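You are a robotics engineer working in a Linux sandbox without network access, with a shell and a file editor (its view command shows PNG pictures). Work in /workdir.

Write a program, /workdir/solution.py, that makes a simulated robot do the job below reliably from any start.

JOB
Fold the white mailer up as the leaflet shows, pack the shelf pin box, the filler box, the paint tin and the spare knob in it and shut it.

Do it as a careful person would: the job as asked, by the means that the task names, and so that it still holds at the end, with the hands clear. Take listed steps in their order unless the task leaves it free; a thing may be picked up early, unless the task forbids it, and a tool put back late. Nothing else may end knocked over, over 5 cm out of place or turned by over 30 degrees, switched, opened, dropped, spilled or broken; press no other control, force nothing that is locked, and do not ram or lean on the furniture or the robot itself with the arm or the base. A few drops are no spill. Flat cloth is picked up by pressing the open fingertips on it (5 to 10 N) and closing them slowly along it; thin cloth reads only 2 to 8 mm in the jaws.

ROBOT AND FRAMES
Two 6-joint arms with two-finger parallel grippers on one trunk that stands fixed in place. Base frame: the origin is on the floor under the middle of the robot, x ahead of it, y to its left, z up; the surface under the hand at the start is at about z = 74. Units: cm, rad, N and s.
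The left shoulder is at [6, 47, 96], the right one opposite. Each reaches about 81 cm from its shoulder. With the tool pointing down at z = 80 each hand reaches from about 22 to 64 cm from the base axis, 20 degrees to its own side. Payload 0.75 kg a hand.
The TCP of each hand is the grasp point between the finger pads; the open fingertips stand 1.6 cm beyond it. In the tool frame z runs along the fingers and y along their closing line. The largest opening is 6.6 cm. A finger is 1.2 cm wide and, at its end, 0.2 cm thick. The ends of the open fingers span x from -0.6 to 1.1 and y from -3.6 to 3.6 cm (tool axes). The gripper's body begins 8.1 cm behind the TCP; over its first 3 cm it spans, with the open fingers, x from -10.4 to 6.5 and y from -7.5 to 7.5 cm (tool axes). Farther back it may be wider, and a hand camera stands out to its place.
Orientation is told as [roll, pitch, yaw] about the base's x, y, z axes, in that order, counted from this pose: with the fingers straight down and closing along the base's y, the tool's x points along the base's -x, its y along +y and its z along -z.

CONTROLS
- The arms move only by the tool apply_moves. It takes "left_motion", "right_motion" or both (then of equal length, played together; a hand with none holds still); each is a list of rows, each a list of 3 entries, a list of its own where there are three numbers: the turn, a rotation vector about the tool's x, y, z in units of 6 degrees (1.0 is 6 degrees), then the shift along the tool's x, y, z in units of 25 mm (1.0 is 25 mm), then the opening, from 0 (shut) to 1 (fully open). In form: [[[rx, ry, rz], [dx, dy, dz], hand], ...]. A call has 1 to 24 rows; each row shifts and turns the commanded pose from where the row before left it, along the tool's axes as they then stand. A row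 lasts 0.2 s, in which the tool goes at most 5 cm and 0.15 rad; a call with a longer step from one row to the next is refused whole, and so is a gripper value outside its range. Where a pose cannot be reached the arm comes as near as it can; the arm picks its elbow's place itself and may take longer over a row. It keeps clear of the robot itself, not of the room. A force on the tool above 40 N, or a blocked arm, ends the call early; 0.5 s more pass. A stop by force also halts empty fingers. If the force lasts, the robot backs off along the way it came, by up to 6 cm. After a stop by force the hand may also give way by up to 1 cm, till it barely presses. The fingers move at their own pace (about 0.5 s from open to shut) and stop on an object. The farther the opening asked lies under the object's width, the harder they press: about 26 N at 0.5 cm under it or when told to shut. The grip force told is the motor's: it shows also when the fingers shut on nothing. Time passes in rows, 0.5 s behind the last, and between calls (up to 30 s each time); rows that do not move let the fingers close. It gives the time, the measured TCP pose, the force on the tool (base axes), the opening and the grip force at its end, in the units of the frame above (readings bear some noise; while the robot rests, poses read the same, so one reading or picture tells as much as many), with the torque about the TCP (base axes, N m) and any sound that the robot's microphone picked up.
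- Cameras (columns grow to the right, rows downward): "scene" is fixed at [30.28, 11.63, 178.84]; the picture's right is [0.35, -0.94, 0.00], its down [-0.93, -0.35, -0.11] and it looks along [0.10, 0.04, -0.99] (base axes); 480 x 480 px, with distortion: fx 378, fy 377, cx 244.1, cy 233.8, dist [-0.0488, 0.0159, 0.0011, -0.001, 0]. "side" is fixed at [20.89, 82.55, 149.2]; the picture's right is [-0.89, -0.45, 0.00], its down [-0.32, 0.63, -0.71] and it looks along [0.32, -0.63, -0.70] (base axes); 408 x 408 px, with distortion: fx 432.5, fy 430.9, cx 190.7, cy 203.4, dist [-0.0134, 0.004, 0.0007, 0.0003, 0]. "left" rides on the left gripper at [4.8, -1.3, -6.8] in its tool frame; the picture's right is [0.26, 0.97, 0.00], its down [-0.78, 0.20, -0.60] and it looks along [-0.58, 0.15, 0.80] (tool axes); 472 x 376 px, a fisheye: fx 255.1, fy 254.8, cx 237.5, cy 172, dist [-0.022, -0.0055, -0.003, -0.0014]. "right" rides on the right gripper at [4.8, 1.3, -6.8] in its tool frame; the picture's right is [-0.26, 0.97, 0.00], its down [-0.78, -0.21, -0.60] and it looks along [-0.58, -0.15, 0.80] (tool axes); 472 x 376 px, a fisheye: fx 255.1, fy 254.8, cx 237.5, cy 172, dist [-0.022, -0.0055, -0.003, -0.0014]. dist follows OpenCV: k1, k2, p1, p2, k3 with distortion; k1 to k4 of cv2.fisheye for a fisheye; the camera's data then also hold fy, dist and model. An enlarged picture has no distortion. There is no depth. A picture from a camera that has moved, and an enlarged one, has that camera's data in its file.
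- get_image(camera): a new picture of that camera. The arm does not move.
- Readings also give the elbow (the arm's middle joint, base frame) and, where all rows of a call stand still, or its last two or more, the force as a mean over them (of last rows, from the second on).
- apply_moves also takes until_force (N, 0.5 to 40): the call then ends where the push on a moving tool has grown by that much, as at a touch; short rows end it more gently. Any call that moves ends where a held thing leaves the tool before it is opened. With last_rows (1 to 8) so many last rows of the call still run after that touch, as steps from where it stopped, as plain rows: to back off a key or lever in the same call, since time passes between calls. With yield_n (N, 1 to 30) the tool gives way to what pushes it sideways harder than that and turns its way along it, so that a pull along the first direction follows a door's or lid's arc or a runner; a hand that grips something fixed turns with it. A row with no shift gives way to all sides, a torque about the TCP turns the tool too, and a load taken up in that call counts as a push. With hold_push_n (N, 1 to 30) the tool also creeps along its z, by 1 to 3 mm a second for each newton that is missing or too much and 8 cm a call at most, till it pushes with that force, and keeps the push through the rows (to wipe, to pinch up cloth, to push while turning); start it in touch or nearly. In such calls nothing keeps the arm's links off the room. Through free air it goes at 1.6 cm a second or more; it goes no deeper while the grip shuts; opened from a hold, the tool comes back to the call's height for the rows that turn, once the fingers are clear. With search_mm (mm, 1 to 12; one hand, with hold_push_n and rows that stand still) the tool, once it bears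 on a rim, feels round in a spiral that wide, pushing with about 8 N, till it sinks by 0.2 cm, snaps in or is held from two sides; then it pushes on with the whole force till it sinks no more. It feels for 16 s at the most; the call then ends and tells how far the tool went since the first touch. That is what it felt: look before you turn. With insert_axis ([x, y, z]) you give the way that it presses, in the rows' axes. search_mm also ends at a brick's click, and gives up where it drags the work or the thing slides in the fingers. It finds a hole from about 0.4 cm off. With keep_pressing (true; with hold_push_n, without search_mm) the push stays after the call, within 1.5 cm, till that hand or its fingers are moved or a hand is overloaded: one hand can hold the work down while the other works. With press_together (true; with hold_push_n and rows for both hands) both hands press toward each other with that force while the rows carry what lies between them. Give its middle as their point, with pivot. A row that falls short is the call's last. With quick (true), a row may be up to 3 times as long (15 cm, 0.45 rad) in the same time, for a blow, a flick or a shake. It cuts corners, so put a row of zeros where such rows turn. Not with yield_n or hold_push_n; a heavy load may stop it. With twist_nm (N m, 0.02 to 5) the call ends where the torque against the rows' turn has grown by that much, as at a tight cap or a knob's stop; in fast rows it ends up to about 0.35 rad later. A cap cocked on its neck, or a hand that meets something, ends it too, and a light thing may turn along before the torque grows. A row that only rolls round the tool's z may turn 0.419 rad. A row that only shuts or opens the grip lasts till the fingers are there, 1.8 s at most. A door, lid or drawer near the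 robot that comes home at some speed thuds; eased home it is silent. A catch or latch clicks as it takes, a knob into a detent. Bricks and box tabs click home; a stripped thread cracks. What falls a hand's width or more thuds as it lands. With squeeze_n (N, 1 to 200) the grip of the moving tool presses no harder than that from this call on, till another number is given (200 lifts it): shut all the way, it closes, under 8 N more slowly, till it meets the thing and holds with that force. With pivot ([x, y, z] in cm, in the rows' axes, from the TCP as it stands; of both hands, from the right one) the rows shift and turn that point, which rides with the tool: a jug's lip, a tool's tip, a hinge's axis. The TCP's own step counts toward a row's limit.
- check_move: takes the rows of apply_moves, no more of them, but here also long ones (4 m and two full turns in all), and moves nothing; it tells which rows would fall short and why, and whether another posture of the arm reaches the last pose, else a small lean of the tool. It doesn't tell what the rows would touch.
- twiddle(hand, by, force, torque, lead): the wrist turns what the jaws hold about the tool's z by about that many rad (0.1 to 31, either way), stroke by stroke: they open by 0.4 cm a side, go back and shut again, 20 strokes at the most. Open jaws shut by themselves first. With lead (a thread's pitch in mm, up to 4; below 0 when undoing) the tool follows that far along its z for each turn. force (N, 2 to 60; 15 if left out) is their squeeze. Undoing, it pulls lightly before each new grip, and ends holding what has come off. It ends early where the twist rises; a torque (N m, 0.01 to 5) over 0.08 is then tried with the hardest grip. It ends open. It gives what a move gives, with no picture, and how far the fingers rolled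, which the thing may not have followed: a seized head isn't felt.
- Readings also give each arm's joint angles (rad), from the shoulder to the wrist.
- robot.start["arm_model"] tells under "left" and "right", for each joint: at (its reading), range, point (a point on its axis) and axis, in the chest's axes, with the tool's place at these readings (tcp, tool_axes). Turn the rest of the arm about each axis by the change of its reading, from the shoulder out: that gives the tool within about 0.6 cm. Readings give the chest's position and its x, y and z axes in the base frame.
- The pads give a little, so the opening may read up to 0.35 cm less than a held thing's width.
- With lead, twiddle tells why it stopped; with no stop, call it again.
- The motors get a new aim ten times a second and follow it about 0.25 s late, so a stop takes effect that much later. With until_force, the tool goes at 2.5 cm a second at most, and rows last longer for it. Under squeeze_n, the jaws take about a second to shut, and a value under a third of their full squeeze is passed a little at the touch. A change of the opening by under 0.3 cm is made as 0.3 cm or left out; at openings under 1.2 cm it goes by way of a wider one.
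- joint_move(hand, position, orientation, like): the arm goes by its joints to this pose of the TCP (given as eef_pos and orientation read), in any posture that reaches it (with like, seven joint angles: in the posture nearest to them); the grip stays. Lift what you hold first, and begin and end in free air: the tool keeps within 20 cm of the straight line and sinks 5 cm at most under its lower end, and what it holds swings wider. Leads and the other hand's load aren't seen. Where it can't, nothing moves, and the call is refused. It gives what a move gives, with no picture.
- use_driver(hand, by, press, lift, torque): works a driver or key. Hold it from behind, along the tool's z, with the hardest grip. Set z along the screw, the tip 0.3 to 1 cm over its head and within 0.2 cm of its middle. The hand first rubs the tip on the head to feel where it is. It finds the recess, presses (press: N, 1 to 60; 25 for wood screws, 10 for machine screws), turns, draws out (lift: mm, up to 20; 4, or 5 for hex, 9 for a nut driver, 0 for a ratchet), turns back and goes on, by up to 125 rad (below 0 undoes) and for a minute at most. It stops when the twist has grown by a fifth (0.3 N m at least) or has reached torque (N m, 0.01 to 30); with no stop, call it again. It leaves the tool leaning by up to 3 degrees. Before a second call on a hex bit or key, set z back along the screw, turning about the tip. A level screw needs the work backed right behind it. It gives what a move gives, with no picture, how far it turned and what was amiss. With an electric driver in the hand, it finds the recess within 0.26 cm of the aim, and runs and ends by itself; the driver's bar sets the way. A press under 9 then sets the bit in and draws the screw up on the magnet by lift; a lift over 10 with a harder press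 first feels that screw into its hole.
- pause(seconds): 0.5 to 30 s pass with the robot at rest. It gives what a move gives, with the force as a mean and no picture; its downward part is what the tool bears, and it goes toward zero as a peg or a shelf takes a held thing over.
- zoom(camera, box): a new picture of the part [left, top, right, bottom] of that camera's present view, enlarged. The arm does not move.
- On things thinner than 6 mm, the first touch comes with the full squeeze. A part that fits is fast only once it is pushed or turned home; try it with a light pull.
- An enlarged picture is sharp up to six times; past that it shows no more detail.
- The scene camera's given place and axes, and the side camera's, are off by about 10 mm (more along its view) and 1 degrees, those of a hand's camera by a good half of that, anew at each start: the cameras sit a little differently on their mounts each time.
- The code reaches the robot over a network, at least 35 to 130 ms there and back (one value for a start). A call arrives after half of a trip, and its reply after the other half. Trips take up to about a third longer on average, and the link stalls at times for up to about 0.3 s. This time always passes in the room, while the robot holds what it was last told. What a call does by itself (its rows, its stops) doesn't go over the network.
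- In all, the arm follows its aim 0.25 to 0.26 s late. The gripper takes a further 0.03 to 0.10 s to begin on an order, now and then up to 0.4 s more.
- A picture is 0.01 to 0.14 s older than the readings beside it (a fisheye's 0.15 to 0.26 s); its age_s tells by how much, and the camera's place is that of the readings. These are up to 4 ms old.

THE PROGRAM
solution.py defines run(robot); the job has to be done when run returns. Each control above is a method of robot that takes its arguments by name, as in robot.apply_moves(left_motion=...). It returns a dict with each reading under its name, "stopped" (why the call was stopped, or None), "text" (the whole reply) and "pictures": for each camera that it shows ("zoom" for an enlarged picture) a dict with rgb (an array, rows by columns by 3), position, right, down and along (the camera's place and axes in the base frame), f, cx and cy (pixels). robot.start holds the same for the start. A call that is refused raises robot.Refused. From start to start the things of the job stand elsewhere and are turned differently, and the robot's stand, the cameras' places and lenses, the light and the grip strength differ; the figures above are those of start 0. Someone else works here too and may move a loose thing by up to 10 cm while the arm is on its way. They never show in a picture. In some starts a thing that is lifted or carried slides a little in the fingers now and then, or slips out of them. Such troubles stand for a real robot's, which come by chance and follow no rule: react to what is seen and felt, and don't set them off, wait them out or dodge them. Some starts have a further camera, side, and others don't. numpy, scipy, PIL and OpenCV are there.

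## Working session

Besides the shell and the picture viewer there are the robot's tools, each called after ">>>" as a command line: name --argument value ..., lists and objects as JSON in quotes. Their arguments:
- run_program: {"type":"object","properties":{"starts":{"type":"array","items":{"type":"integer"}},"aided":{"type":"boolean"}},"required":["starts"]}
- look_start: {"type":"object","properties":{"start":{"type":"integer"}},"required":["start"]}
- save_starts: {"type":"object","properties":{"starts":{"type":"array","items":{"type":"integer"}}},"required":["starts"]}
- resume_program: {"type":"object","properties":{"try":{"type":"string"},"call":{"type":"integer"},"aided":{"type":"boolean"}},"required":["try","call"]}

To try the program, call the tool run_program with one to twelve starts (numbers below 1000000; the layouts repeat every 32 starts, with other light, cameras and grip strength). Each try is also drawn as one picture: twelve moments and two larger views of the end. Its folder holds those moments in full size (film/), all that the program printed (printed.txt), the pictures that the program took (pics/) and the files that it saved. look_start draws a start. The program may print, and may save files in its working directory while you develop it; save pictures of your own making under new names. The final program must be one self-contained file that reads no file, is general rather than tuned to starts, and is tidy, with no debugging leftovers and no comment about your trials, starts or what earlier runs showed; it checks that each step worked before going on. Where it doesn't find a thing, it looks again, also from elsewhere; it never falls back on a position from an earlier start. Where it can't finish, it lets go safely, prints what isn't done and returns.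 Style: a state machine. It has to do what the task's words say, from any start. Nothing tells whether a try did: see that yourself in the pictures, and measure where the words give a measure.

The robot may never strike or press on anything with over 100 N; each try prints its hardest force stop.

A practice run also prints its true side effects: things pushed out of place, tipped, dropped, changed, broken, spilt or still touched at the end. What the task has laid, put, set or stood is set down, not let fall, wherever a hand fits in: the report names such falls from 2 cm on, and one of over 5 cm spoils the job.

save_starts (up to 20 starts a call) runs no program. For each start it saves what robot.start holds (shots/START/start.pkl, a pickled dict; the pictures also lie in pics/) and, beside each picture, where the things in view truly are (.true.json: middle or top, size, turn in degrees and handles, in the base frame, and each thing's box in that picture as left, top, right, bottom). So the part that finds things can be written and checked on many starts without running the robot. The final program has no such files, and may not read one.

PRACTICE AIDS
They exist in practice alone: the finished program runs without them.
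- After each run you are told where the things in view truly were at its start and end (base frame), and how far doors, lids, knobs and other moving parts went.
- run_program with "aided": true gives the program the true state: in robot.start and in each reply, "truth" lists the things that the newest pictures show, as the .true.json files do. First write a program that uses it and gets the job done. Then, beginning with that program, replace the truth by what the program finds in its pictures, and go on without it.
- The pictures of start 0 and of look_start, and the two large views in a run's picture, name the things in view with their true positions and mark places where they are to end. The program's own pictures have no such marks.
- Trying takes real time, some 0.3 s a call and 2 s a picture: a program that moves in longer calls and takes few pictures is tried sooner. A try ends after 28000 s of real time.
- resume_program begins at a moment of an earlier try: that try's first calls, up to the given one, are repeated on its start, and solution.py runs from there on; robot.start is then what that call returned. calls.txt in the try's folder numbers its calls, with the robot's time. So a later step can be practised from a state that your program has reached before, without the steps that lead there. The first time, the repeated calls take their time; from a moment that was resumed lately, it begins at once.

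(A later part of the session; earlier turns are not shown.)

>>> run_program --starts '[2,4,6,7,9,10,12,13,15,16,17,1]' --aided true

```text
start 2: the program ran to its end; ended at 1545 s after 840 calls; force stops 2, the hardest at 46 N; side effects: none; picture: runs/064_start2/film.png
truly, at the start (base frame, cm): white mailer middle [37.4, 20.1, 74.1], turned -53.0 degrees; shelf pin box middle [40.5, -18.0, 75.4], turned 145.0 degrees; white mailer inside top [37.7, 20.3, 74.3], turned -53.0 degrees; filler box middle [35.1, -12.5, 75.3], turned -132.0 degrees; paint tin middle [46.6, -10.5, 75.5], turned 141.0 degrees; spare knob middle [41.1, -5.5, 75.5], turned 141.0 degrees; shallow blue tray middle [40.7, -11.9, 74.7], turned 141.0 degrees; white mailer right front ear middle [37.4, 6.5, 74.1], turned to -0.0 degrees (shut 90.0, open 0.0); white mailer right inner wall middle [48.3, 5.6, 74.1], turned to 0.0 degrees (shut 90.0, open 0.0); white mailer front wall middle [30.7, 15.1, 74.1], turned to 0.0 degrees (shut 90.0, open 0.0); white mailer back wall middle [44.0, 25.1, 74.1], turned to -0.0 degrees (shut 90.0, open 0.0); white mailer left outer wall middle [30.3, 29.5, 74.1], turned to -0.0 degrees (shut 90.0, open 0.0); white mailer right wall top middle [46.4, 8.1, 74.1], turned to 0.0 degrees (shut 90.0, open 0.0); white mailer left front ear middle [24.3, 23.9, 74.1], turned to -0.0 degrees (shut 90.0, open 0.0); white mailer left back ear middle [37.3, 33.7, 74.1], turned to 0.0 degrees (shut 90.0, open 0.0); white mailer left wall top middle [28.3, 32.1, 74.1], turned to 0.0 degrees (shut 90.0, open 0.0)
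truly, at the end (base frame, cm): white mailer middle [45.3, 16.0, 74.1], turned 140.0 degrees; shelf pin box middle [42.2, 18.4, 75.3], turned -133.0 degrees; white mailer inside top [45.0, 15.7, 74.3], turned 140.0 degrees; filler box middle [47.7, 12.1, 75.2], turned 46.0 degrees; paint tin middle [47.3, 16.0, 75.4], turned -175.0 degrees; spare knob middle [43.6, 14.0, 75.4], turned 70.0 degrees; white mailer right wall top middle [38.7, 21.5, 79.9], turned to 93.9 degrees (shut 90.0, open 0.0); white mailer right front ear middle [40.7, 23.9, 76.9], turned to 89.5 degrees (shut 90.0, open 0.0); white mailer right outer wall middle [38.5, 21.7, 77.1], turned to 89.5 degrees (shut 90.0, open 0.0); white mailer right lid wing middle [39.4, 20.8, 77.6], turned to 93.5 degrees (shut 90.0, open 0.0); white mailer right inner wall middle [39.0, 21.3, 77.1], turned to 85.4 degrees (shut 90.0, open 0.0); white mailer right back ear middle [36.8, 19.2, 76.9], turned to 89.5 degrees (shut 90.0, open 0.0); white mailer front wall middle [48.8, 20.2, 77.0], turned to 89.2 degrees (shut 90.0, open 0.0); shallow blue tray middle [41.1, -14.8, 74.7], turned 151.0 degrees; white mailer tuck flap middle [48.6, 20.0, 76.9], turned to 88.2 degrees (shut 90.0, open 0.0); white mailer lid middle [45.2, 16.0, 79.7], turned to 91.3 degrees (shut 90.0, open 0.0)
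truly, parts that move: white mailer right front ear turns from 90 (shut) to 0 (open) degrees: -0 at the start, -8.9 to 156.1 on the way, 89.5 at the end; white mailer right inner wall turns from 90 (shut) to 0 (open) degrees: 0 at the start, -0.1 to 100.8 on the way, 85.4 at the end; white mailer front wall turns from 90 (shut) to 0 (open) degrees: 0 at the start, 0 to 139.5 on the way, 89.2 at the end; white mailer back wall turns from 90 (shut) to 0 (open) degrees: -0 at the start, -0.2 to 138.2 on the way, 91.2 at the end; white mailer left outer wall turns from 90 (shut) to 0 (open) degrees: -0 at the start, -0 to 90.6 on the way, 89.5 at the end; white mailer right wall top turns from 90 (shut) to 0 (open) degrees: 0 at the start, -0.1 to 98.7 on the way, 93.9 at the end; white mailer left front ear turns from 90 (shut) to 0 (open) degrees: -0 at the start, -6.9 to 159.9 on the way, 89.5 at the end; white mailer left back ear turns from 90 (shut) to 0 (open) degrees: 0 at the start, -5 to 153.3 on the way, 89.5 at the end

start 4: the program ran to its end; ended at 1538 s after 793 calls; force stops 2, the hardest at 48 N; side effects: spares tray was pushed out of place; picture: runs/064_start4/film.png
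truly, at the start (base frame, cm): white mailer middle [48.7, 24.7, 74.1], turned -35.0 degrees; shelf pin box middle [50.4, -13.4, 75.4], turned -85.0 degrees; white mailer inside top [48.9, 25.1, 74.3], turned -35.0 degrees; filler box middle [49.7, -21.1, 75.3], turned -2.0 degrees; paint tin middle [40.8, -13.5, 75.5], turned -89.0 degrees; spare knob middle [40.5, -21.0, 75.5], turned -89.0 degrees; white mailer left front ear middle [35.1, 24.3, 74.1], turned to -0.0 degrees (shut 90.0, open 0.0); white mailer front wall middle [43.9, 18.0, 74.1], turned to 0.0 degrees (shut 90.0, open 0.0); white mailer left outer wall middle [39.1, 31.5, 74.1], turned to -0.0 degrees (shut 90.0, open 0.0); white mailer left wall top middle [36.4, 33.4, 74.1], turned to 0.0 degrees (shut 90.0, open 0.0); white mailer left inner wall middle [33.8, 35.2, 74.1], turned to 0.0 degrees (shut 90.0, open 0.0); white mailer right front ear middle [52.9, 11.8, 74.1], turned to -0.0 degrees (shut 90.0, open 0.0); white mailer left back ear middle [44.5, 37.7, 74.1], turned to 0.0 degrees (shut 90.0, open 0.0); shallow blue tray middle [45.6, -17.1, 74.7], turned -89.0 degrees; white mailer back wall middle [53.5, 31.5, 74.1], turned to -0.0 degrees (shut 90.0, open 0.0); white mailer right outer wall middle [58.3, 18.0, 74.1], turned to -0.0 degrees (shut 90.0, open 0.0)
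truly, at the end (base frame, cm): white mailer middle [45.4, 14.7, 74.1], turned 141.0 degrees; shelf pin box middle [42.2, 16.2, 75.3], turned -132.0 degrees; white mailer inside top [45.1, 14.3, 74.3], turned 141.0 degrees; filler box middle [48.1, 11.4, 75.2], turned 50.0 degrees; paint tin middle [47.5, 16.3, 75.4], turned 160.0 degrees; spare knob middle [43.8, 12.3, 75.4], turned 63.0 degrees; shallow blue tray middle [44.7, -25.5, 74.7], turned -100.0 degrees; white mailer right wall top middle [38.7, 20.0, 79.9], turned to 94.7 degrees (shut 90.0, open 0.0); white mailer right front ear middle [40.7, 22.4, 76.9], turned to 89.5 degrees (shut 90.0, open 0.0); white mailer right outer wall middle [38.5, 20.2, 77.1], turned to 89.6 degrees (shut 90.0, open 0.0); white mailer right lid wing middle [39.4, 19.4, 77.6], turned to 91.5 degrees (shut 90.0, open 0.0); white mailer right inner wall middle [39.0, 19.8, 77.0], turned to 84.6 degrees (shut 90.0, open 0.0); white mailer right back ear middle [36.9, 17.7, 76.9], turned to 89.5 degrees (shut 90.0, open 0.0); white mailer front wall middle [48.8, 18.9, 77.0], turned to 89.1 degrees (shut 90.0, open 0.0); white mailer tuck flap middle [48.6, 18.6, 76.9], turned to 88.3 degrees (shut 90.0, open 0.0); white mailer lid middle [45.3, 14.6, 79.7], turned to 91.2 degrees (shut 90.0, open 0.0)
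truly, parts that move: white mailer left front ear turns from 90 (shut) to 0 (open) degrees: -0 at the start, -6.7 to 153.4 on the way, 89.5 at the end; white mailer front wall turns from 90 (shut) to 0 (open) degrees: 0 at the start, 0 to 139.2 on the way, 89.1 at the end; white mailer left outer wall turns from 90 (shut) to 0 (open) degrees: -0 at the start, -0.4 to 91.1 on the way, 89.5 at the end; white mailer left wall top turns from 90 (shut) to 0 (open) degrees: 0 at the start, -0.7 to 99.2 on the way, 93.4 at the end; white mailer left inner wall turns from 90 (shut) to 0 (open) degrees: 0 at the start, -0.4 to 100.1 on the way, 85.9 at the end; white mailer right front ear turns from 90 (shut) to 0 (open) degrees: -0 at the start, -8.3 to 154.6 on the way, 89.5 at the end; white mailer left back ear turns from 90 (shut) to 0 (open) degrees: 0 at the start, -3.8 to 154.6 on the way, 89.5 at the end; white mailer back wall turns from 90 (shut) to 0 (open) degrees: -0 at the start, -0.2 to 137.7 on the way, 91.3 at the end

start 6: the program ran to its end; ended at 1647 s after 850 calls; force stops 2, the hardest at 50 N; side effects: none; picture: runs/064_start6/film.png
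truly, at the start (base frame, cm): white mailer middle [43.3, 39.6, 74.1], turned -79.0 degrees; shelf pin box middle [44.0, 0.3, 75.4], turned -28.0 degrees; white mailer inside top [43.7, 39.7, 74.3], turned -79.0 degrees; filler box middle [50.1, -4.4, 75.3], turned 55.0 degrees; paint tin middle [38.9, -7.8, 75.5], turned -32.0 degrees; spare knob middle [45.1, -12.1, 75.5], turned -32.0 degrees; white mailer right front ear middle [37.3, 27.4, 74.1], turned to -0.0 degrees (shut 90.0, open 0.0); white mailer front wall middle [35.2, 38.0, 74.1], turned to 0.0 degrees (shut 90.0, open 0.0); white mailer right outer wall middle [45.5, 28.1, 74.1], turned to -0.0 degrees (shut 90.0, open 0.0); shallow blue tray middle [44.6, -5.7, 74.7], turned -32.0 degrees; white mailer right wall top middle [46.1, 24.9, 74.1], turned to 0.0 degrees (shut 90.0, open 0.0); white mailer right inner wall middle [46.7, 21.8, 74.1], turned to 0.0 degrees (shut 90.0, open 0.0); white mailer left front ear middle [33.2, 48.7, 74.1], turned to -0.0 degrees (shut 90.0, open 0.0); white mailer right back ear middle [53.4, 30.5, 74.1], turned to 0.0 degrees (shut 90.0, open 0.0); white mailer back wall middle [51.5, 41.2, 74.1], turned to -0.0 degrees (shut 90.0, open 0.0); white mailer left outer wall middle [41.1, 51.1, 74.1], turned to -0.0 degrees (shut 90.0, open 0.0)
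truly, at the end (base frame, cm): white mailer middle [48.9, 30.3, 74.1], turned 57.0 degrees; shelf pin box middle [49.9, 33.2, 75.3], turned 123.0 degrees; white mailer inside top [48.5, 30.5, 74.3], turned 57.0 degrees; filler box middle [45.2, 26.6, 75.2], turned -37.0 degrees; paint tin middle [50.8, 26.8, 75.4], turned 158.0 degrees; spare knob middle [48.2, 29.5, 75.4], turned -135.0 degrees; white mailer lid middle [47.1, 31.4, 84.0], turned to 38.6 degrees (shut 90.0, open 0.0); white mailer right lid wing middle [52.7, 36.9, 82.7], turned to 91.4 degrees (shut 90.0, open 0.0); white mailer tuck flap middle [51.9, 28.4, 87.2], turned to 72.2 degrees (shut 90.0, open 0.0); white mailer right wall top middle [53.5, 37.5, 79.9], turned to 93.3 degrees (shut 90.0, open 0.0); white mailer back wall middle [44.3, 33.2, 77.1], turned to 90.3 degrees (shut 90.0, open 0.0); white mailer right back ear middle [50.9, 39.1, 76.9], turned to 89.5 degrees (shut 90.0, open 0.0); white mailer left lid wing middle [44.4, 24.0, 82.7], turned to 90.4 degrees (shut 90.0, open 0.0); white mailer right inner wall middle [53.3, 37.1, 77.1], turned to 86.0 degrees (shut 90.0, open 0.0); white mailer right outer wall middle [53.6, 37.7, 77.1], turned to 89.5 degrees (shut 90.0, open 0.0); white mailer left wall top middle [44.3, 23.1, 79.9], turned to 92.4 degrees (shut 90.0, open 0.0)
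truly, parts that move: white mailer right front ear turns from 90 (shut) to 0 (open) degrees: -0 at the start, -16.5 to 156.4 on the way, 89.5 at the end; white mailer front wall turns from 90 (shut) to 0 (open) degrees: 0 at the start, 0 to 143 on the way, 89.4 at the end; white mailer right outer wall turns from 90 (shut) to 0 (open) degrees: -0 at the start, -0 to 90.5 on the way, 89.5 at the end; white mailer right wall top turns from 90 (shut) to 0 (open) degrees: 0 at the start, -0.1 to 95.3 on the way, 93.3 at the end; white mailer right inner wall turns from 90 (shut) to 0 (open) degrees: 0 at the start, 0 to 108.8 on the way, 86 at the end; white mailer left front ear turns from 90 (shut) to 0 (open) degrees: -0 at the start, -17.6 to 162.1 on the way, 89.5 at the end; white mailer right back ear turns from 90 (shut) to 0 (open) degrees: 0 at the start, -1.4 to 155.8 on the way, 89.5 at the end; white mailer back wall turns from 90 (shut) to 0 (open) degrees: -0 at the start, -0.2 to 138.6 on the way, 90.3 at the end

start 7: the program ran to its end; ended at 1461 s after 860 calls; force stops 3, the hardest at 48 N; side effects: none; picture: runs/064_start7/film.png
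truly, at the start (base frame, cm): white mailer middle [41.6, 24.2, 74.1], turned 36.0 degrees; shelf pin box middle [44.5, -9.5, 75.4], turned -107.0 degrees; white mailer inside top [41.3, 24.6, 74.3], turned 36.0 degrees; filler box middle [40.9, -16.4, 75.3], turned -24.0 degrees; paint tin middle [35.5, -6.0, 75.5], turned -111.0 degrees; spare knob middle [32.4, -12.8, 75.5], turned -111.0 degrees; shallow blue tray middle [38.6, -11.2, 74.7], turned -111.0 degrees; white mailer left outer wall middle [32.1, 17.3, 74.1], turned to -0.0 degrees (shut 90.0, open 0.0); white mailer left front ear middle [37.7, 11.2, 74.1], turned to -0.0 degrees (shut 90.0, open 0.0); white mailer front wall middle [46.5, 17.6, 74.1], turned to 0.0 degrees (shut 90.0, open 0.0); white mailer left wall top middle [29.5, 15.4, 74.1], turned to 0.0 degrees (shut 90.0, open 0.0); white mailer left inner wall middle [26.9, 13.5, 74.1], turned to 0.0 degrees (shut 90.0, open 0.0); white mailer left back ear middle [28.0, 24.4, 74.1], turned to 0.0 degrees (shut 90.0, open 0.0); white mailer back wall middle [36.7, 30.9, 74.1], turned to -0.0 degrees (shut 90.0, open 0.0); white mailer right front ear middle [55.2, 24.1, 74.1], turned to -0.0 degrees (shut 90.0, open 0.0); white mailer right outer wall middle [51.0, 31.2, 74.1], turned to -0.0 degrees (shut 90.0, open 0.0)
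truly, at the end (base frame, cm): white mailer middle [52.2, 13.7, 74.1], turned -47.0 degrees; shelf pin box middle [55.0, 10.4, 75.3], turned 44.0 degrees; white mailer inside top [52.5, 14.0, 74.3], turned -47.0 degrees; filler box middle [48.5, 17.8, 75.2], turned -136.0 degrees; paint tin middle [50.0, 11.0, 75.4], turned 13.0 degrees; spare knob middle [49.4, 14.2, 75.4], turned 57.0 degrees; white mailer left lid wing middle [46.9, 19.0, 81.3], turned to 94.9 degrees (shut 90.0, open 0.0); white mailer left wall top middle [46.4, 19.9, 79.9], turned to 93.3 degrees (shut 90.0, open 0.0); white mailer left back ear middle [48.5, 21.9, 76.9], turned to 89.5 degrees (shut 90.0, open 0.0); white mailer left outer wall middle [46.2, 20.1, 77.1], turned to 89.5 degrees (shut 90.0, open 0.0); white mailer left inner wall middle [46.6, 19.6, 77.1], turned to 85.9 degrees (shut 90.0, open 0.0); white mailer left front ear middle [44.2, 17.8, 76.9], turned to 89.5 degrees (shut 90.0, open 0.0); white mailer lid middle [53.0, 14.4, 83.0], turned to 53.5 degrees (shut 90.0, open 0.0); white mailer tuck flap middle [48.1, 9.8, 85.2], turned to 52.3 degrees (shut 90.0, open 0.0); shallow blue tray middle [38.6, -11.2, 74.7], turned -111.0 degrees
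truly, parts that move: white mailer left outer wall turns from 90 (shut) to 0 (open) degrees: -0 at the start, -0 to 90.5 on the way, 89.5 at the end; white mailer left front ear turns from 90 (shut) to 0 (open) degrees: -0 at the start, -9.1 to 162.8 on the way, 89.5 at the end; white mailer front wall turns from 90 (shut) to 0 (open) degrees: 0 at the start, 0 to 139.6 on the way, 90.8 at the end; white mailer left wall top turns from 90 (shut) to 0 (open) degrees: 0 at the start, -0.1 to 95 on the way, 93.3 at the end; white mailer left inner wall turns from 90 (shut) to 0 (open) degrees: 0 at the start, 0 to 104.1 on the way, 85.9 at the end; white mailer left back ear turns from 90 (shut) to 0 (open) degrees: 0 at the start, -1.4 to 152.3 on the way, 89.5 at the end; white mailer back wall turns from 90 (shut) to 0 (open) degrees: -0 at the start, -0.4 to 137.9 on the way, 90.6 at the end; white mailer right front ear turns from 90 (shut) to 0 (open) degrees: -0 at the start, -9 to 158.5 on the way, 89.5 at the end

start 9: the program ran to its end; ended at 1632 s after 850 calls; force stops 2, the hardest at 40 N; side effects: none; picture: runs/064_start9/film.png
truly, at the start (base frame, cm): white mailer middle [46.1, 20.5, 74.1], turned -67.0 degrees; shelf pin box middle [47.5, -12.7, 75.4], turned -14.0 degrees; white mailer inside top [46.5, 20.6, 74.3], turned -67.0 degrees; filler box middle [54.6, -15.8, 75.3], turned 69.0 degrees; paint tin middle [44.5, -21.8, 75.5], turned -18.0 degrees; spare knob middle [51.6, -24.5, 75.5], turned -18.0 degrees; shallow blue tray middle [49.5, -18.4, 74.7], turned -18.0 degrees; white mailer front wall middle [38.5, 17.2, 74.1], turned to 0.0 degrees (shut 90.0, open 0.0); white mailer right front ear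 middle [42.8, 7.3, 74.1], turned to -0.0 degrees (shut 90.0, open 0.0); white mailer left front ear middle [34.3, 27.3, 74.1], turned to -0.0 degrees (shut 90.0, open 0.0); white mailer right outer wall middle [50.7, 9.7, 74.1], turned to -0.0 degrees (shut 90.0, open 0.0); white mailer left outer wall middle [41.5, 31.3, 74.1], turned to -0.0 degrees (shut 90.0, open 0.0); white mailer right wall top middle [52.0, 6.7, 74.1], turned to 0.0 degrees (shut 90.0, open 0.0); white mailer left wall top middle [40.2, 34.3, 74.1], turned to 0.0 degrees (shut 90.0, open 0.0); white mailer right inner wall middle [53.2, 3.8, 74.1], turned to 0.0 degrees (shut 90.0, open 0.0); white mailer back wall middle [53.7, 23.7, 74.1], turned to -0.0 degrees (shut 90.0, open 0.0)
truly, at the end (base frame, cm): white mailer middle [47.2, 11.9, 74.1], turned -51.0 degrees; shelf pin box middle [49.2, 9.2, 75.3], turned -141.0 degrees; white mailer inside top [47.5, 12.1, 74.3], turned -51.0 degrees; filler box middle [45.3, 16.2, 75.2], turned -143.0 degrees; paint tin middle [44.4, 9.8, 75.4], turned -64.0 degrees; spare knob middle [48.6, 13.9, 75.4], turned 97.0 degrees; white mailer left wall top middle [41.8, 18.5, 79.9], turned to 93.3 degrees (shut 90.0, open 0.0); white mailer left back ear middle [44.1, 20.4, 76.9], turned to 89.5 degrees (shut 90.0, open 0.0); white mailer left lid wing middle [42.2, 17.7, 78.7], turned to 90.8 degrees (shut 90.0, open 0.0); white mailer left outer wall middle [41.6, 18.7, 77.1], turned to 89.5 degrees (shut 90.0, open 0.0); white mailer left inner wall middle [42.1, 18.2, 77.1], turned to 86.0 degrees (shut 90.0, open 0.0); shallow blue tray middle [49.6, -18.7, 74.7], turned -17.0 degrees; white mailer left front ear middle [39.4, 16.5, 76.9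], turned to 89.5 degrees (shut 90.0, open 0.0); white mailer lid middle [47.3, 12.0, 80.8], turned to 79.7 degrees (shut 90.0, open 0.0); white mailer back wall middle [51.4, 15.3, 77.1], turned to 90.7 degrees (shut 90.0, open 0.0)
truly, parts that move: white mailer front wall turns from 90 (shut) to 0 (open) degrees: 0 at the start, -0.1 to 143.5 on the way, 89.2 at the end; white mailer right front ear turns from 90 (shut) to 0 (open) degrees: -0 at the start, -19.5 to 155.6 on the way, 89.5 at the end; white mailer left front ear turns from 90 (shut) to 0 (open) degrees: -0 at the start, -18.4 to 159.1 on the way, 89.5 at the end; white mailer right outer wall turns from 90 (shut) to 0 (open) degrees: -0 at the start, -0 to 90.4 on the way, 89.5 at the end; white mailer left outer wall turns from 90 (shut) to 0 (open) degrees: -0 at the start, -2.4 to 90.5 on the way, 89.5 at the end; white mailer right wall top turns from 90 (shut) to 0 (open) degrees: 0 at the start, -0.1 to 99.3 on the way, 85.8 at the end; white mailer left wall top turns from 90 (shut) to 0 (open) degrees: 0 at the start, -0.1 to 97.9 on the way, 93.3 at the end; white mailer right inner wall turns from 90 (shut) to 0 (open) degrees: 0 at the start, -0.3 to 100.3 on the way, 93.4 at the end

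start 10: the program ran to its end; ended at 1475 s after 674 calls; force stops 0; side effects: spares tray was pushed out of place; picture: runs/064_start10/film.png
truly, at the start (base frame, cm): white mailer middle [51.5, 25.9, 74.1], turned -1.0 degrees; shelf pin box middle [52.0, -13.5, 75.4], turned 147.0 degrees; white mailer inside top [51.5, 26.3, 74.3], turned -1.0 degrees; filler box middle [46.4, -8.3, 75.3], turned -130.0 degrees; paint tin middle [57.8, -5.9, 75.5], turned 143.0 degrees; spare knob middle [52.1, -1.0, 75.5], turned 143.0 degrees; white mailer left front ear middle [40.5, 17.9, 74.1], turned to -0.0 degrees (shut 90.0, open 0.0); white mailer left outer wall middle [39.8, 26.1, 74.1], turned to -0.0 degrees (shut 90.0, open 0.0); white mailer left wall top middle [36.6, 26.2, 74.1], turned to -0.0 degrees (shut 90.0, open 0.0); white mailer left inner wall middle [33.4, 26.2, 74.1], turned to -0.0 degrees (shut 90.0, open 0.0); white mailer front wall middle [51.4, 17.7, 74.1], turned to 0.0 degrees (shut 90.0, open 0.0); white mailer left back ear middle [40.8, 34.3, 74.1], turned to 0.0 degrees (shut 90.0, open 0.0); white mailer back wall middle [51.7, 34.2, 74.1], turned to -0.0 degrees (shut 90.0, open 0.0); white mailer right front ear middle [62.3, 17.6, 74.1], turned to -0.0 degrees (shut 90.0, open 0.0); white mailer left lid wing middle [42.0, 42.6, 74.1], turned to 0.0 degrees (shut 90.0, open 0.0); white mailer right outer wall middle [63.3, 25.7, 74.1], turned to -0.0 degrees (shut 90.0, open 0.0)
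truly, at the end (base frame, cm): white mailer middle [48.8, 4.6, 80.3], turned 107.0 degrees; shelf pin box middle [55.7, -17.2, 75.4], turned 139.0 degrees; white mailer inside top [48.7, 4.6, 79.8], turned 107.0 degrees; filler box middle [50.7, -11.2, 75.3], turned -137.0 degrees; paint tin middle [62.3, -10.1, 75.5], turned 137.0 degrees; spare knob middle [57.1, -4.6, 75.5], turned 136.0 degrees; white mailer right front ear middle [43.3, 11.9, 82.9], turned to 89.5 degrees (shut 90.0, open 0.0); white mailer right outer wall middle [43.4, 12.2, 79.9], turned to 89.6 degrees (shut 90.0, open 0.0); white mailer right inner wall middle [43.5, 11.5, 79.9], turned to 98.6 degrees (shut 90.0, open 0.0); white mailer right wall top middle [40.7, 11.1, 79.5], turned to 80.6 degrees (shut 90.0, open 0.0)
truly, parts that move: white mailer left front ear turns from 90 (shut) to 0 (open) degrees: -0 at the start, -5.1 to 159.7 on the way, 89.5 at the end; white mailer left outer wall turns from 90 (shut) to 0 (open) degrees: -0 at the start, -0.2 to 90.4 on the way, 89.5 at the end; white mailer left wall top turns from 90 (shut) to 0 (open) degrees: -0 at the start, -0.1 to 98.9 on the way, 94.5 at the end; white mailer left inner wall turns from 90 (shut) to 0 (open) degrees: -0 at the start, -0 to 100.3 on the way, 84.8 at the end; white mailer front wall turns from 90 (shut) to 0 (open) degrees: 0 at the start, 0 to 138.2 on the way, 90.9 at the end; white mailer left back ear turns from 90 (shut) to 0 (open) degrees: 0 at the start, -4.1 to 151.7 on the way, 89.5 at the end; white mailer back wall turns from 90 (shut) to 0 (open) degrees: -0 at the start, -0.4 to 137.4 on the way, 90.7 at the end; white mailer right front ear turns from 90 (shut) to 0 (open) degrees: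 -0 at the start, -6.1 to 152.4 on the way, 89.5 at the end

start 12: the program ran to its end; ended at 1515 s after 821 calls; force stops 0; side effects: none; picture: runs/064_start12/film.png
truly, at the start (base frame, cm): white mailer middle [37.9, 25.6, 74.1], turned -151.0 degrees; shelf pin box middle [34.0, -23.4, 75.4], turned 123.0 degrees; white mailer inside top [38.1, 25.2, 74.3], turned -151.0 degrees; filler box middle [31.0, -16.3, 75.3], turned -154.0 degrees; paint tin middle [42.4, -18.7, 75.5], turned 119.0 degrees; spare knob middle [39.1, -11.9, 75.5], turned 119.0 degrees; shallow blue tray middle [36.4, -17.8, 74.7], turned 119.0 degrees; white mailer back wall middle [42.0, 18.3, 74.1], turned to -0.0 degrees (shut 90.0, open 0.0); white mailer right back ear middle [32.4, 13.2, 74.1], turned to 0.0 degrees (shut 90.0, open 0.0); white mailer lid middle [45.9, 11.2, 74.1], turned to -0.0 degrees (shut 90.0, open 0.0); white mailer left back ear middle [51.4, 23.7, 74.1], turned to 0.0 degrees (shut 90.0, open 0.0); white mailer right outer wall middle [27.7, 19.9, 74.1], turned to -0.0 degrees (shut 90.0, open 0.0); white mailer left outer wall middle [48.2, 31.3, 74.1], turned to -0.0 degrees (shut 90.0, open 0.0); white mailer front wall middle [33.9, 32.8, 74.1], turned to 0.0 degrees (shut 90.0, open 0.0); white mailer right lid wing middle [37.4, 6.4, 74.1], turned to 0.0 degrees (shut 90.0, open 0.0); white mailer left lid wing middle [54.5, 15.9, 74.1], turned to 0.0 degrees (shut 90.0, open 0.0)
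truly, at the end (base frame, cm): white mailer middle [48.7, 12.8, 74.1], turned -50.0 degrees; shelf pin box middle [51.1, 10.5, 75.3], turned 38.0 degrees; white mailer inside top [49.0, 13.1, 74.3], turned -50.0 degrees; filler box middle [46.4, 17.2, 75.2], turned 42.0 degrees; paint tin middle [46.1, 11.3, 75.4], turned -79.0 degrees; white mailer left wall top middle [43.3, 19.3, 79.9], turned to 93.4 degrees (shut 90.0, open 0.0); shallow blue tray middle [36.4, -17.8, 74.7], turned 119.0 degrees; white mailer left back ear middle [45.5, 21.2, 76.9], turned to 89.5 degrees (shut 90.0, open 0.0); white mailer left outer wall middle [43.0, 19.6, 77.1], turned to 89.5 degrees (shut 90.0, open 0.0); white mailer left lid wing middle [44.0, 18.6, 77.6], turned to 95.4 degrees (shut 90.0, open 0.0); white mailer left inner wall middle [43.5, 19.0, 77.1], turned to 85.8 degrees (shut 90.0, open 0.0); white mailer left front ear middle [40.9, 17.3, 76.9], turned to 89.5 degrees (shut 90.0, open 0.0); white mailer lid middle [48.8, 12.8, 79.7], turned to 91.2 degrees (shut 90.0, open 0.0)
truly, parts that move: white mailer back wall turns from 90 (shut) to 0 (open) degrees: -0 at the start, -0.1 to 137.6 on the way, 91.3 at the end; white mailer right back ear turns from 90 (shut) to 0 (open) degrees: 0 at the start, -4.7 to 149.6 on the way, 89.5 at the end; white mailer lid turns from 90 (shut) to 0 (open) degrees: -0 at the start, -3.8 to 91.2 on the way, 91.2 at the end; white mailer left back ear turns from 90 (shut) to 0 (open) degrees: 0 at the start, -1.4 to 150 on the way, 89.5 at the end; white mailer right outer wall turns from 90 (shut) to 0 (open) degrees: -0 at the start, -0.3 to 90.4 on the way, 89.5 at the end; white mailer left outer wall turns from 90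 (shut) to 0 (open) degrees: -0 at the start, -0 to 90.4 on the way, 89.5 at the end; white mailer front wall turns from 90 (shut) to 0 (open) degrees: 0 at the start, -0.1 to 138.2 on the way, 89.1 at the end; white mailer right lid wing turns from 90 (shut) to 0 (open) degrees: 0 at the start, -0.4 to 158 on the way, 92.6 at the end

start 13: the program ran to its end; ended at 1283 s after 709 calls; force stops 0; side effects: none; picture: runs/064_start13/film.png
truly, at the start (base frame, cm): white mailer middle [43.0, 25.9, 74.1], turned -58.0 degrees; shelf pin box middle [39.9, -3.1, 75.4], turned -75.0 degrees; white mailer inside top [43.4, 26.1, 74.3], turned -58.0 degrees; filler box middle [40.6, -10.8, 75.3], turned 8.0 degrees; paint tin middle [30.5, -4.9, 75.5], turned -79.0 degrees; spare knob middle [31.5, -12.3, 75.5], turned -79.0 degrees; shallow blue tray middle [35.9, -7.6, 74.7], turned -79.0 degrees; white mailer front wall middle [36.0, 21.5, 74.1], turned to 0.0 degrees (shut 90.0, open 0.0); white mailer left front ear middle [30.3, 30.7, 74.1], turned to -0.0 degrees (shut 90.0, open 0.0); white mailer right front ear middle [41.9, 12.3, 74.1], turned to -0.0 degrees (shut 90.0, open 0.0); white mailer left outer wall middle [36.8, 35.8, 74.1], turned to -0.0 degrees (shut 90.0, open 0.0); white mailer right outer wall middle [49.3, 15.9, 74.1], turned to -0.0 degrees (shut 90.0, open 0.0); white mailer left wall top middle [35.1, 38.6, 74.1], turned to 0.0 degrees (shut 90.0, open 0.0); white mailer back wall middle [50.1, 30.3, 74.1], turned to -0.0 degrees (shut 90.0, open 0.0); white mailer right wall top middle [51.0, 13.2, 74.1], turned to 0.0 degrees (shut 90.0, open 0.0); white mailer left inner wall middle [33.4, 41.3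, 74.1], turned to 0.0 degrees (shut 90.0, open 0.0)
truly, at the end (base frame, cm): white mailer middle [44.8, 16.6, 74.1], turned 139.0 degrees; shelf pin box middle [40.9, 18.4, 75.3], turned -132.0 degrees; white mailer inside top [44.5, 16.3, 74.3], turned 139.0 degrees; filler box middle [47.0, 12.6, 75.2], turned 53.0 degrees; paint tin middle [45.9, 19.1, 75.4], turned -95.0 degrees; spare knob middle [43.2, 13.6, 75.4], turned -75.0 degrees; white mailer right wall top middle [38.4, 22.2, 79.9], turned to 94.7 degrees (shut 90.0, open 0.0); white mailer right front ear middle [40.4, 24.5, 76.9], turned to 89.5 degrees (shut 90.0, open 0.0); white mailer right outer wall middle [38.1, 22.4, 77.1], turned to 89.6 degrees (shut 90.0, open 0.0); white mailer right lid wing middle [39.0, 21.5, 77.6], turned to 92.5 degrees (shut 90.0, open 0.0); white mailer right inner wall middle [38.7, 21.9, 77.0], turned to 84.5 degrees (shut 90.0, open 0.0); white mailer right back ear middle [36.4, 19.9, 76.9], turned to 89.5 degrees (shut 90.0, open 0.0); white mailer front wall middle [48.4, 20.7, 77.0], turned to 89.1 degrees (shut 90.0, open 0.0); white mailer tuck flap middle [48.2, 20.5, 76.9], turned to 88.3 degrees (shut 90.0, open 0.0); white mailer lid middle [44.8, 16.6, 79.7], turned to 91.2 degrees (shut 90.0, open 0.0)
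truly, parts that move: white mailer front wall turns from 90 (shut) to 0 (open) degrees: 0 at the start, 0 to 138.9 on the way, 89.1 at the end; white mailer left front ear turns from 90 (shut) to 0 (open) degrees: -0 at the start, -5.9 to 154 on the way, 89.5 at the end; white mailer right front ear turns from 90 (shut) to 0 (open) degrees: -0 at the start, -7.9 to 153.5 on the way, 89.5 at the end; white mailer left outer wall turns from 90 (shut) to 0 (open) degrees: -0 at the start, -0.1 to 90.4 on the way, 89.5 at the end; white mailer right outer wall turns from 90 (shut) to 0 (open) degrees: -0 at the start, -0 to 90.5 on the way, 89.6 at the end; white mailer left wall top turns from 90 (shut) to 0 (open) degrees: 0 at the start, -0.1 to 99.2 on the way, 94.1 at the end; white mailer back wall turns from 90 (shut) to 0 (open) degrees: -0 at the start, -0.2 to 138.1 on the way, 91.3 at the end; white mailer right wall top turns from 90 (shut) to 0 (open) degrees: 0 at the start, -0.1 to 99.2 on the way, 94.7 at the end

start 15: the program ran to its end; ended at 1264 s after 659 calls; force stops 0; side effects: none; picture: runs/064_start15/film.png
truly, at the start (base frame, cm): white mailer middle [32.9, 23.6, 74.1], turned -66.0 degrees; shelf pin box middle [37.4, -7.9, 75.4], turned -76.0 degrees; white mailer inside top [33.3, 23.8, 74.3], turned -66.0 degrees; filler box middle [37.9, -15.6, 75.3], turned 7.0 degrees; paint tin middle [27.9, -9.5, 75.5], turned -80.0 degrees; spare knob middle [28.8, -17.0, 75.5], turned -80.0 degrees; shallow blue tray middle [33.3, -12.4, 74.7], turned -80.0 degrees; white mailer right inner wall middle [40.4, 7.0, 74.1], turned to 0.0 degrees (shut 90.0, open 0.0); white mailer right wall top middle [39.1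, 9.9, 74.1], turned to 0.0 degrees (shut 90.0, open 0.0); white mailer right front ear middle [29.9, 10.4, 74.1], turned to -0.0 degrees (shut 90.0, open 0.0); white mailer right outer wall middle [37.7, 12.9, 74.1], turned to -0.0 degrees (shut 90.0, open 0.0); white mailer front wall middle [25.4, 20.2, 74.1], turned to 0.0 degrees (shut 90.0, open 0.0); white mailer right back ear middle [44.8, 17.1, 74.1], turned to 0.0 degrees (shut 90.0, open 0.0); white mailer left front ear middle [21.0, 30.2, 74.1], turned to -0.0 degrees (shut 90.0, open 0.0); white mailer back wall middle [40.5, 27.0, 74.1], turned to -0.0 degrees (shut 90.0, open 0.0); white mailer left outer wall middle [28.1, 34.3, 74.1], turned to -0.0 degrees (shut 90.0, open 0.0)
truly, at the end (base frame, cm): white mailer middle [45.3, 14.3, 74.1], turned 139.0 degrees; shelf pin box middle [42.3, 16.2, 75.3], turned -135.0 degrees; white mailer inside top [45.0, 14.0, 74.3], turned 139.0 degrees; filler box middle [48.4, 9.7, 75.2], turned -140.0 degrees; paint tin middle [47.3, 13.2, 75.4], turned -105.0 degrees; spare knob middle [43.8, 11.8, 75.4], turned -106.0 degrees; white mailer right wall top middle [38.8, 19.8, 79.9], turned to 94.6 degrees (shut 90.0, open 0.0); white mailer right front ear middle [40.8, 22.1, 76.9], turned to 89.5 degrees (shut 90.0, open 0.0); white mailer right outer wall middle [38.5, 20.0, 77.1], turned to 89.6 degrees (shut 90.0, open 0.0); white mailer right lid wing middle [39.5, 19.1, 77.6], turned to 96.1 degrees (shut 90.0, open 0.0); white mailer right inner wall middle [39.1, 19.6, 77.0], turned to 84.7 degrees (shut 90.0, open 0.0); white mailer right back ear middle [36.9, 17.5, 76.9], turned to 89.5 degrees (shut 90.0, open 0.0); shallow blue tray middle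 [32.2, -13.7, 74.7], turned -77.0 degrees; white mailer front wall middle [48.8, 18.4, 77.0], turned to 89.1 degrees (shut 90.0, open 0.0); white mailer tuck flap middle [48.6, 18.2, 76.9], turned to 88.3 degrees (shut 90.0, open 0.0); white mailer lid middle [45.2, 14.2, 79.7], turned to 91.2 degrees (shut 90.0, open 0.0)
truly, parts that move: white mailer right inner wall turns from 90 (shut) to 0 (open) degrees: 0 at the start, 0 to 109.6 on the way, 84.7 at the end; white mailer right wall top turns from 90 (shut) to 0 (open) degrees: 0 at the start, -0.1 to 99 on the way, 94.6 at the end; white mailer right front ear turns from 90 (shut) to 0 (open) degrees: -0 at the start, -9.1 to 155 on the way, 89.5 at the end; white mailer right outer wall turns from 90 (shut) to 0 (open) degrees: -0 at the start, -0 to 90.5 on the way, 89.6 at the end; white mailer front wall turns from 90 (shut) to 0 (open) degrees: 0 at the start, -2.3 to 139.5 on the way, 89.1 at the end; white mailer right back ear turns from 90 (shut) to 0 (open) degrees: 0 at the start, -1.4 to 155 on the way, 89.5 at the end; white mailer left front ear turns from 90 (shut) to 0 (open) degrees: -0 at the start, -7.6 to 155 on the way, 89.5 at the end; white mailer back wall turns from 90 (shut) to 0 (open) degrees: -0 at the start, -0 to 138.4 on the way, 91.3 at the end

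start 16: the program ran to its end; ended at 1847 s after 964 calls; force stops 5, the hardest at 48 N; side effects: none; picture: runs/064_start16/film.png
truly, at the start (base frame, cm): white mailer middle [39.1, 18.8, 74.1], turned -100.0 degrees; shelf pin box middle [37.2, -7.9, 75.4], turned -5.0 degrees; white mailer inside top [39.5, 18.8, 74.3], turned -100.0 degrees; filler box middle [44.7, -9.9, 75.3], turned 78.0 degrees; paint tin middle [35.8, -17.4, 75.5], turned -9.0 degrees; spare knob middle [43.1, -19.0, 75.5], turned -9.0 degrees; shallow blue tray middle [40.2, -13.2, 74.7], turned -9.0 degrees; white mailer right front ear middle [29.3, 9.5, 74.1], turned to -0.0 degrees (shut 90.0, open 0.0); white mailer right outer wall middle [37.2, 7.2, 74.1], turned to -0.0 degrees (shut 90.0, open 0.0); white mailer front wall middle [30.9, 20.2, 74.1], turned to 0.0 degrees (shut 90.0, open 0.0); white mailer right wall top middle [36.6, 4.0, 74.1], turned to 0.0 degrees (shut 90.0, open 0.0); white mailer right inner wall middle [36.1, 0.9, 74.1], turned to 0.0 degrees (shut 90.0, open 0.0); white mailer right back ear middle [45.4, 6.8, 74.1], turned to 0.0 degrees (shut 90.0, open 0.0); white mailer back wall middle [47.3, 17.4, 74.1], turned to -0.0 degrees (shut 90.0, open 0.0); white mailer left front ear middle [32.8, 30.9, 74.1], turned to -0.0 degrees (shut 90.0, open 0.0); white mailer left outer wall middle [41.0, 30.4, 74.1], turned to -0.0 degrees (shut 90.0, open 0.0)
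truly, at the end (base frame, cm): white mailer middle [47.0, 11.7, 74.1], turned 147.0 degrees; shelf pin box middle [43.7, 13.0, 75.3], turned -134.0 degrees; white mailer inside top [46.8, 11.4, 74.3], turned 147.0 degrees; filler box middle [50.7, 8.3, 75.2], turned 53.0 degrees; paint tin middle [48.5, 15.0, 75.4], turned -67.0 degrees; spare knob middle [50.5, 12.5, 75.4], turned 65.0 degrees; shallow blue tray middle [39.5, -17.8, 74.7], turned -17.0 degrees; white mailer right wall top middle [39.9, 16.4, 79.9], turned to 93.4 degrees (shut 90.0, open 0.0); white mailer right front ear middle [41.5, 18.9, 76.9], turned to 89.5 degrees (shut 90.0, open 0.0); white mailer right lid wing middle [40.9, 16.1, 78.8], turned to 93.9 degrees (shut 90.0, open 0.0); white mailer right outer wall middle [39.6, 16.6, 77.1], turned to 89.5 degrees (shut 90.0, open 0.0); white mailer right inner wall middle [40.2, 16.2, 77.1], turned to 85.9 degrees (shut 90.0, open 0.0); white mailer tuck flap middle [49.8, 16.0, 79.1], turned to 98.7 degrees (shut 90.0, open 0.0); white mailer front wall middle [50.0, 16.3, 77.0], turned to 89.4 degrees (shut 90.0, open 0.0); white mailer lid middle [47.0, 11.7, 80.8], turned to 79.1 degrees (shut 90.0, open 0.0)
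truly, parts that move: white mailer right front ear turns from 90 (shut) to 0 (open) degrees: -0 at the start, -8.4 to 149.5 on the way, 89.5 at the end; white mailer right outer wall turns from 90 (shut) to 0 (open) degrees: -0 at the start, -0 to 90.5 on the way, 89.5 at the end; white mailer front wall turns from 90 (shut) to 0 (open) degrees: 0 at the start, 0 to 139.1 on the way, 89.4 at the end; white mailer right wall top turns from 90 (shut) to 0 (open) degrees: 0 at the start, -0.1 to 99.1 on the way, 93.4 at the end; white mailer right inner wall turns from 90 (shut) to 0 (open) degrees: 0 at the start, 0 to 100.1 on the way, 85.9 at the end; white mailer right back ear turns from 90 (shut) to 0 (open) degrees: 0 at the start, -1.4 to 156.8 on the way, 89.5 at the end; white mailer back wall turns from 90 (shut) to 0 (open) degrees: -0 at the start, -0.1 to 138.5 on the way, 91.3 at the end; white mailer left front ear turns from 90 (shut) to 0 (open) degrees: -0 at the start, -6.6 to 156.4 on the way, 89.5 at the end

start 17: the program ran to its end; ended at 643 s after 374 calls; force stops 1, the hardest at 42 N; side effects: none; picture: runs/064_start17/film.png
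truly, at the start (base frame, cm): white mailer middle [39.3, 21.0, 74.1], turned 21.0 degrees; shelf pin box middle [41.7, -19.8, 75.4], turned -107.0 degrees; white mailer inside top [39.1, 21.4, 74.3], turned 21.0 degrees; filler box middle [38.2, -26.7, 75.3], turned -24.0 degrees; paint tin middle [32.7, -16.3, 75.5], turned -111.0 degrees; spare knob middle [29.7, -23.2, 75.5], turned -111.0 degrees; white mailer left front ear middle [32.0, 9.5, 74.1], turned to -0.0 degrees (shut 90.0, open 0.0); white mailer left outer wall middle [28.3, 16.8, 74.1], turned to -0.0 degrees (shut 90.0, open 0.0); white mailer front wall middle [42.2, 13.3, 74.1], turned to 0.0 degrees (shut 90.0, open 0.0); white mailer left wall top middle [25.3, 15.7, 74.1], turned to -0.0 degrees (shut 90.0, open 0.0); shallow blue tray middle [35.9, -21.5, 74.7], turned -111.0 degrees; white mailer left inner wall middle [22.3, 14.5, 74.1], turned to -0.0 degrees (shut 90.0, open 0.0); white mailer left back ear middle [26.2, 24.8, 74.1], turned to 0.0 degrees (shut 90.0, open 0.0); white mailer back wall middle [36.3, 28.8, 74.1], turned to -0.0 degrees (shut 90.0, open 0.0); white mailer right front ear middle [52.3, 17.2, 74.1], turned to -0.0 degrees (shut 90.0, open 0.0); white mailer right outer wall middle [50.3, 25.2, 74.1], turned to -0.0 degrees (shut 90.0, open 0.0)
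truly, at the end (base frame, cm): white mailer middle [40.2, 22.7, 74.1], turned -124.0 degrees; shelf pin box middle [41.7, -19.8, 75.4], turned -107.0 degrees; white mailer inside top [40.5, 22.5, 74.3], turned -124.0 degrees; filler box middle [38.2, -26.7, 75.3], turned -24.0 degrees; paint tin middle [32.7, -16.3, 75.5], turned -111.0 degrees; spare knob middle [29.7, -23.2, 75.5], turned -111.0 degrees; white mailer left front ear middle [41.2, 32.1, 77.6], turned to 91.8 degrees (shut 90.0, open 0.0); white mailer left lid wing middle [53.3, 25.6, 84.6], turned to 1.2 degrees (shut 90.0, open 0.0); white mailer left inner wall middle [50.3, 37.7, 74.2], turned to 0.0 degrees (shut 90.0, open 0.0); white mailer left wall top middle [48.5, 35.1, 74.2], turned to -0.0 degrees (shut 90.0, open 0.0); white mailer front wall middle [34.7, 26.4, 76.8], turned to 65.4 degrees (shut 90.0, open 0.0); white mailer left back ear middle [48.4, 27.5, 77.6], turned to 86.2 degrees (shut 90.0, open 0.0); white mailer tuck flap middle [50.1, 16.0, 91.8], turned to -0.0 degrees (shut 90.0, open 0.0); white mailer left outer wall middle [46.7, 32.4, 74.2], turned to 0.0 degrees (shut 90.0, open 0.0); shallow blue tray middle [35.9, -21.5, 74.7], turned -111.0 degrees; white mailer lid middle [47.8, 17.5, 84.5], turned to 0.1 degrees (shut 90.0, open 0.0)
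truly, parts that move: white mailer left front ear turns from 90 (shut) to 0 (open) degrees: -0 at the start, -4.3 to 157.2 on the way, 91.8 at the end; white mailer left outer wall turns from 90 (shut) to 0 (open) degrees: -0 at the start, -0 to 2.8 on the way, 0 at the end; white mailer front wall turns from 90 (shut) to 0 (open) degrees: 0 at the start, 0 to 138 on the way, 65.4 at the end; white mailer left wall top turns from 90 (shut) to 0 (open) degrees: -0 at the start, -0.1 to 1.5 on the way, -0 at the end; white mailer left inner wall turns from 90 (shut) to 0 (open) degrees: -0 at the start, -0 to 0.6 on the way, 0 at the end; white mailer left back ear turns from 90 (shut) to 0 (open) degrees: 0 at the start, -1.3 to 147.8 on the way, 86.2 at the end; white mailer back wall turns from 90 (shut) to 0 (open) degrees: -0 at the start, -0.1 to 137.5 on the way, 69.5 at the end; white mailer right front ear turns from 90 (shut) to 0 (open) degrees: -0 at the start, -5.7 to 153.3 on the way, 89.5 at the end

start 1: the program ran to its end; ended at 1254 s after 593 calls; force stops 4, the hardest at 45 N; side effects: none; picture: runs/064_start1/film.png
truly, at the start (base frame, cm): white mailer middle [36.7, 27.5, 74.1], turned -70.0 degrees; shelf pin box middle [23.4, -9.1, 75.4], turned 84.0 degrees; white mailer inside top [37.0, 27.6, 74.3], turned -70.0 degrees; filler box middle [25.6, -1.7, 75.3], turned 167.0 degrees; paint tin middle [32.9, -10.9, 75.5], turned 80.0 degrees; spare knob middle [34.6, -3.6, 75.5], turned 80.0 degrees; white mailer left outer wall middle [32.6, 38.5, 74.1], turned to -0.0 degrees (shut 90.0, open 0.0); white mailer front wall middle [28.9, 24.6, 74.1], turned to 0.0 degrees (shut 90.0, open 0.0); white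 mailer left front ear middle [25.2, 34.8, 74.1], turned to -0.0 degrees (shut 90.0, open 0.0); white mailer left wall top middle [31.4, 41.5, 74.1], turned to 0.0 degrees (shut 90.0, open 0.0); white mailer back wall middle [44.5, 30.4, 74.1], turned to -0.0 degrees (shut 90.0, open 0.0); white mailer left back ear middle [40.5, 40.5, 74.1], turned to 0.0 degrees (shut 90.0, open 0.0); shallow blue tray middle [28.8, -6.4, 74.7], turned 80.0 degrees; white mailer left inner wall middle [30.3, 44.5, 74.1], turned to 0.0 degrees (shut 90.0, open 0.0); white mailer right outer wall middle [40.8, 16.5, 74.1], turned to -0.0 degrees (shut 90.0, open 0.0); white mailer right front ear middle [32.8, 14.5, 74.1], turned to -0.0 degrees (shut 90.0, open 0.0)
truly, at the end (base frame, cm): white mailer middle [43.4, 14.9, 74.1], turned 66.0 degrees; shelf pin box middle [23.4, -9.1, 75.4], turned 84.0 degrees; white mailer inside top [43.0, 15.1, 74.3], turned 66.0 degrees; filler box middle [25.6, -1.7, 75.3], turned 167.0 degrees; paint tin middle [32.9, -10.9, 75.5], turned 80.0 degrees; spare knob middle [34.6, -3.6, 75.5], turned 80.0 degrees; white mailer right lid wing middle [39.4, 27.4, 84.8], turned to 1.1 degrees (shut 90.0, open 0.0); white mailer tuck flap middle [33.2, 19.4, 92.1], turned to -0.0 degrees (shut 90.0, open 0.0); white mailer right wall top middle [48.4, 26.3, 79.0], turned to 52.4 degrees (shut 90.0, open 0.0); white mailer lid middle [35.4, 18.4, 84.7], turned to -0.9 degrees (shut 90.0, open 0.0); white mailer right inner wall middle [47.3, 23.7, 80.0], turned to 63.1 degrees (shut 90.0, open 0.0); white mailer right back ear middle [43.2, 24.3, 77.5], turned to 90.5 degrees (shut 90.0, open 0.0); white mailer right outer wall middle [47.7, 24.7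, 76.4], turned to 50.5 degrees (shut 90.0, open 0.0); white mailer right front ear middle [49.9, 21.2, 77.2], turned to 91.4 degrees (shut 90.0, open 0.0); white mailer back wall middle [37.7, 17.4, 76.9], turned to 72.9 degrees (shut 90.0, open 0.0); white mailer left lid wing middle [31.4, 9.5, 84.7], turned to -1.5 degrees (shut 90.0, open 0.0)
truly, parts that move: white mailer left outer wall turns from 90 (shut) to 0 (open) degrees: -0 at the start, -0 to 48.5 on the way, 19.1 at the end; white mailer front wall turns from 90 (shut) to 0 (open) degrees: 0 at the start, 0 to 139.8 on the way, 82.5 at the end; white mailer left front ear turns from 90 (shut) to 0 (open) degrees: -0 at the start, -9.7 to 154.7 on the way, 90.4 at the end; white mailer left wall top turns from 90 (shut) to 0 (open) degrees: 0 at the start, -0.1 to 1.3 on the way, 0.4 at the end; white mailer back wall turns from 90 (shut) to 0 (open) degrees: -0 at the start, -0.3 to 138.8 on the way, 72.9 at the end; white mailer left back ear turns from 90 (shut) to 0 (open) degrees: 0 at the start, -1.4 to 152.8 on the way, 89.5 at the end; white mailer left inner wall turns from 90 (shut) to 0 (open) degrees: 0 at the start, 0 to 0.7 on the way, 0.6 at the end; white mailer right outer wall turns from 90 (shut) to 0 (open) degrees: -0 at the start, -0.4 to 90.4 on the way, 50.5 at the end
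```

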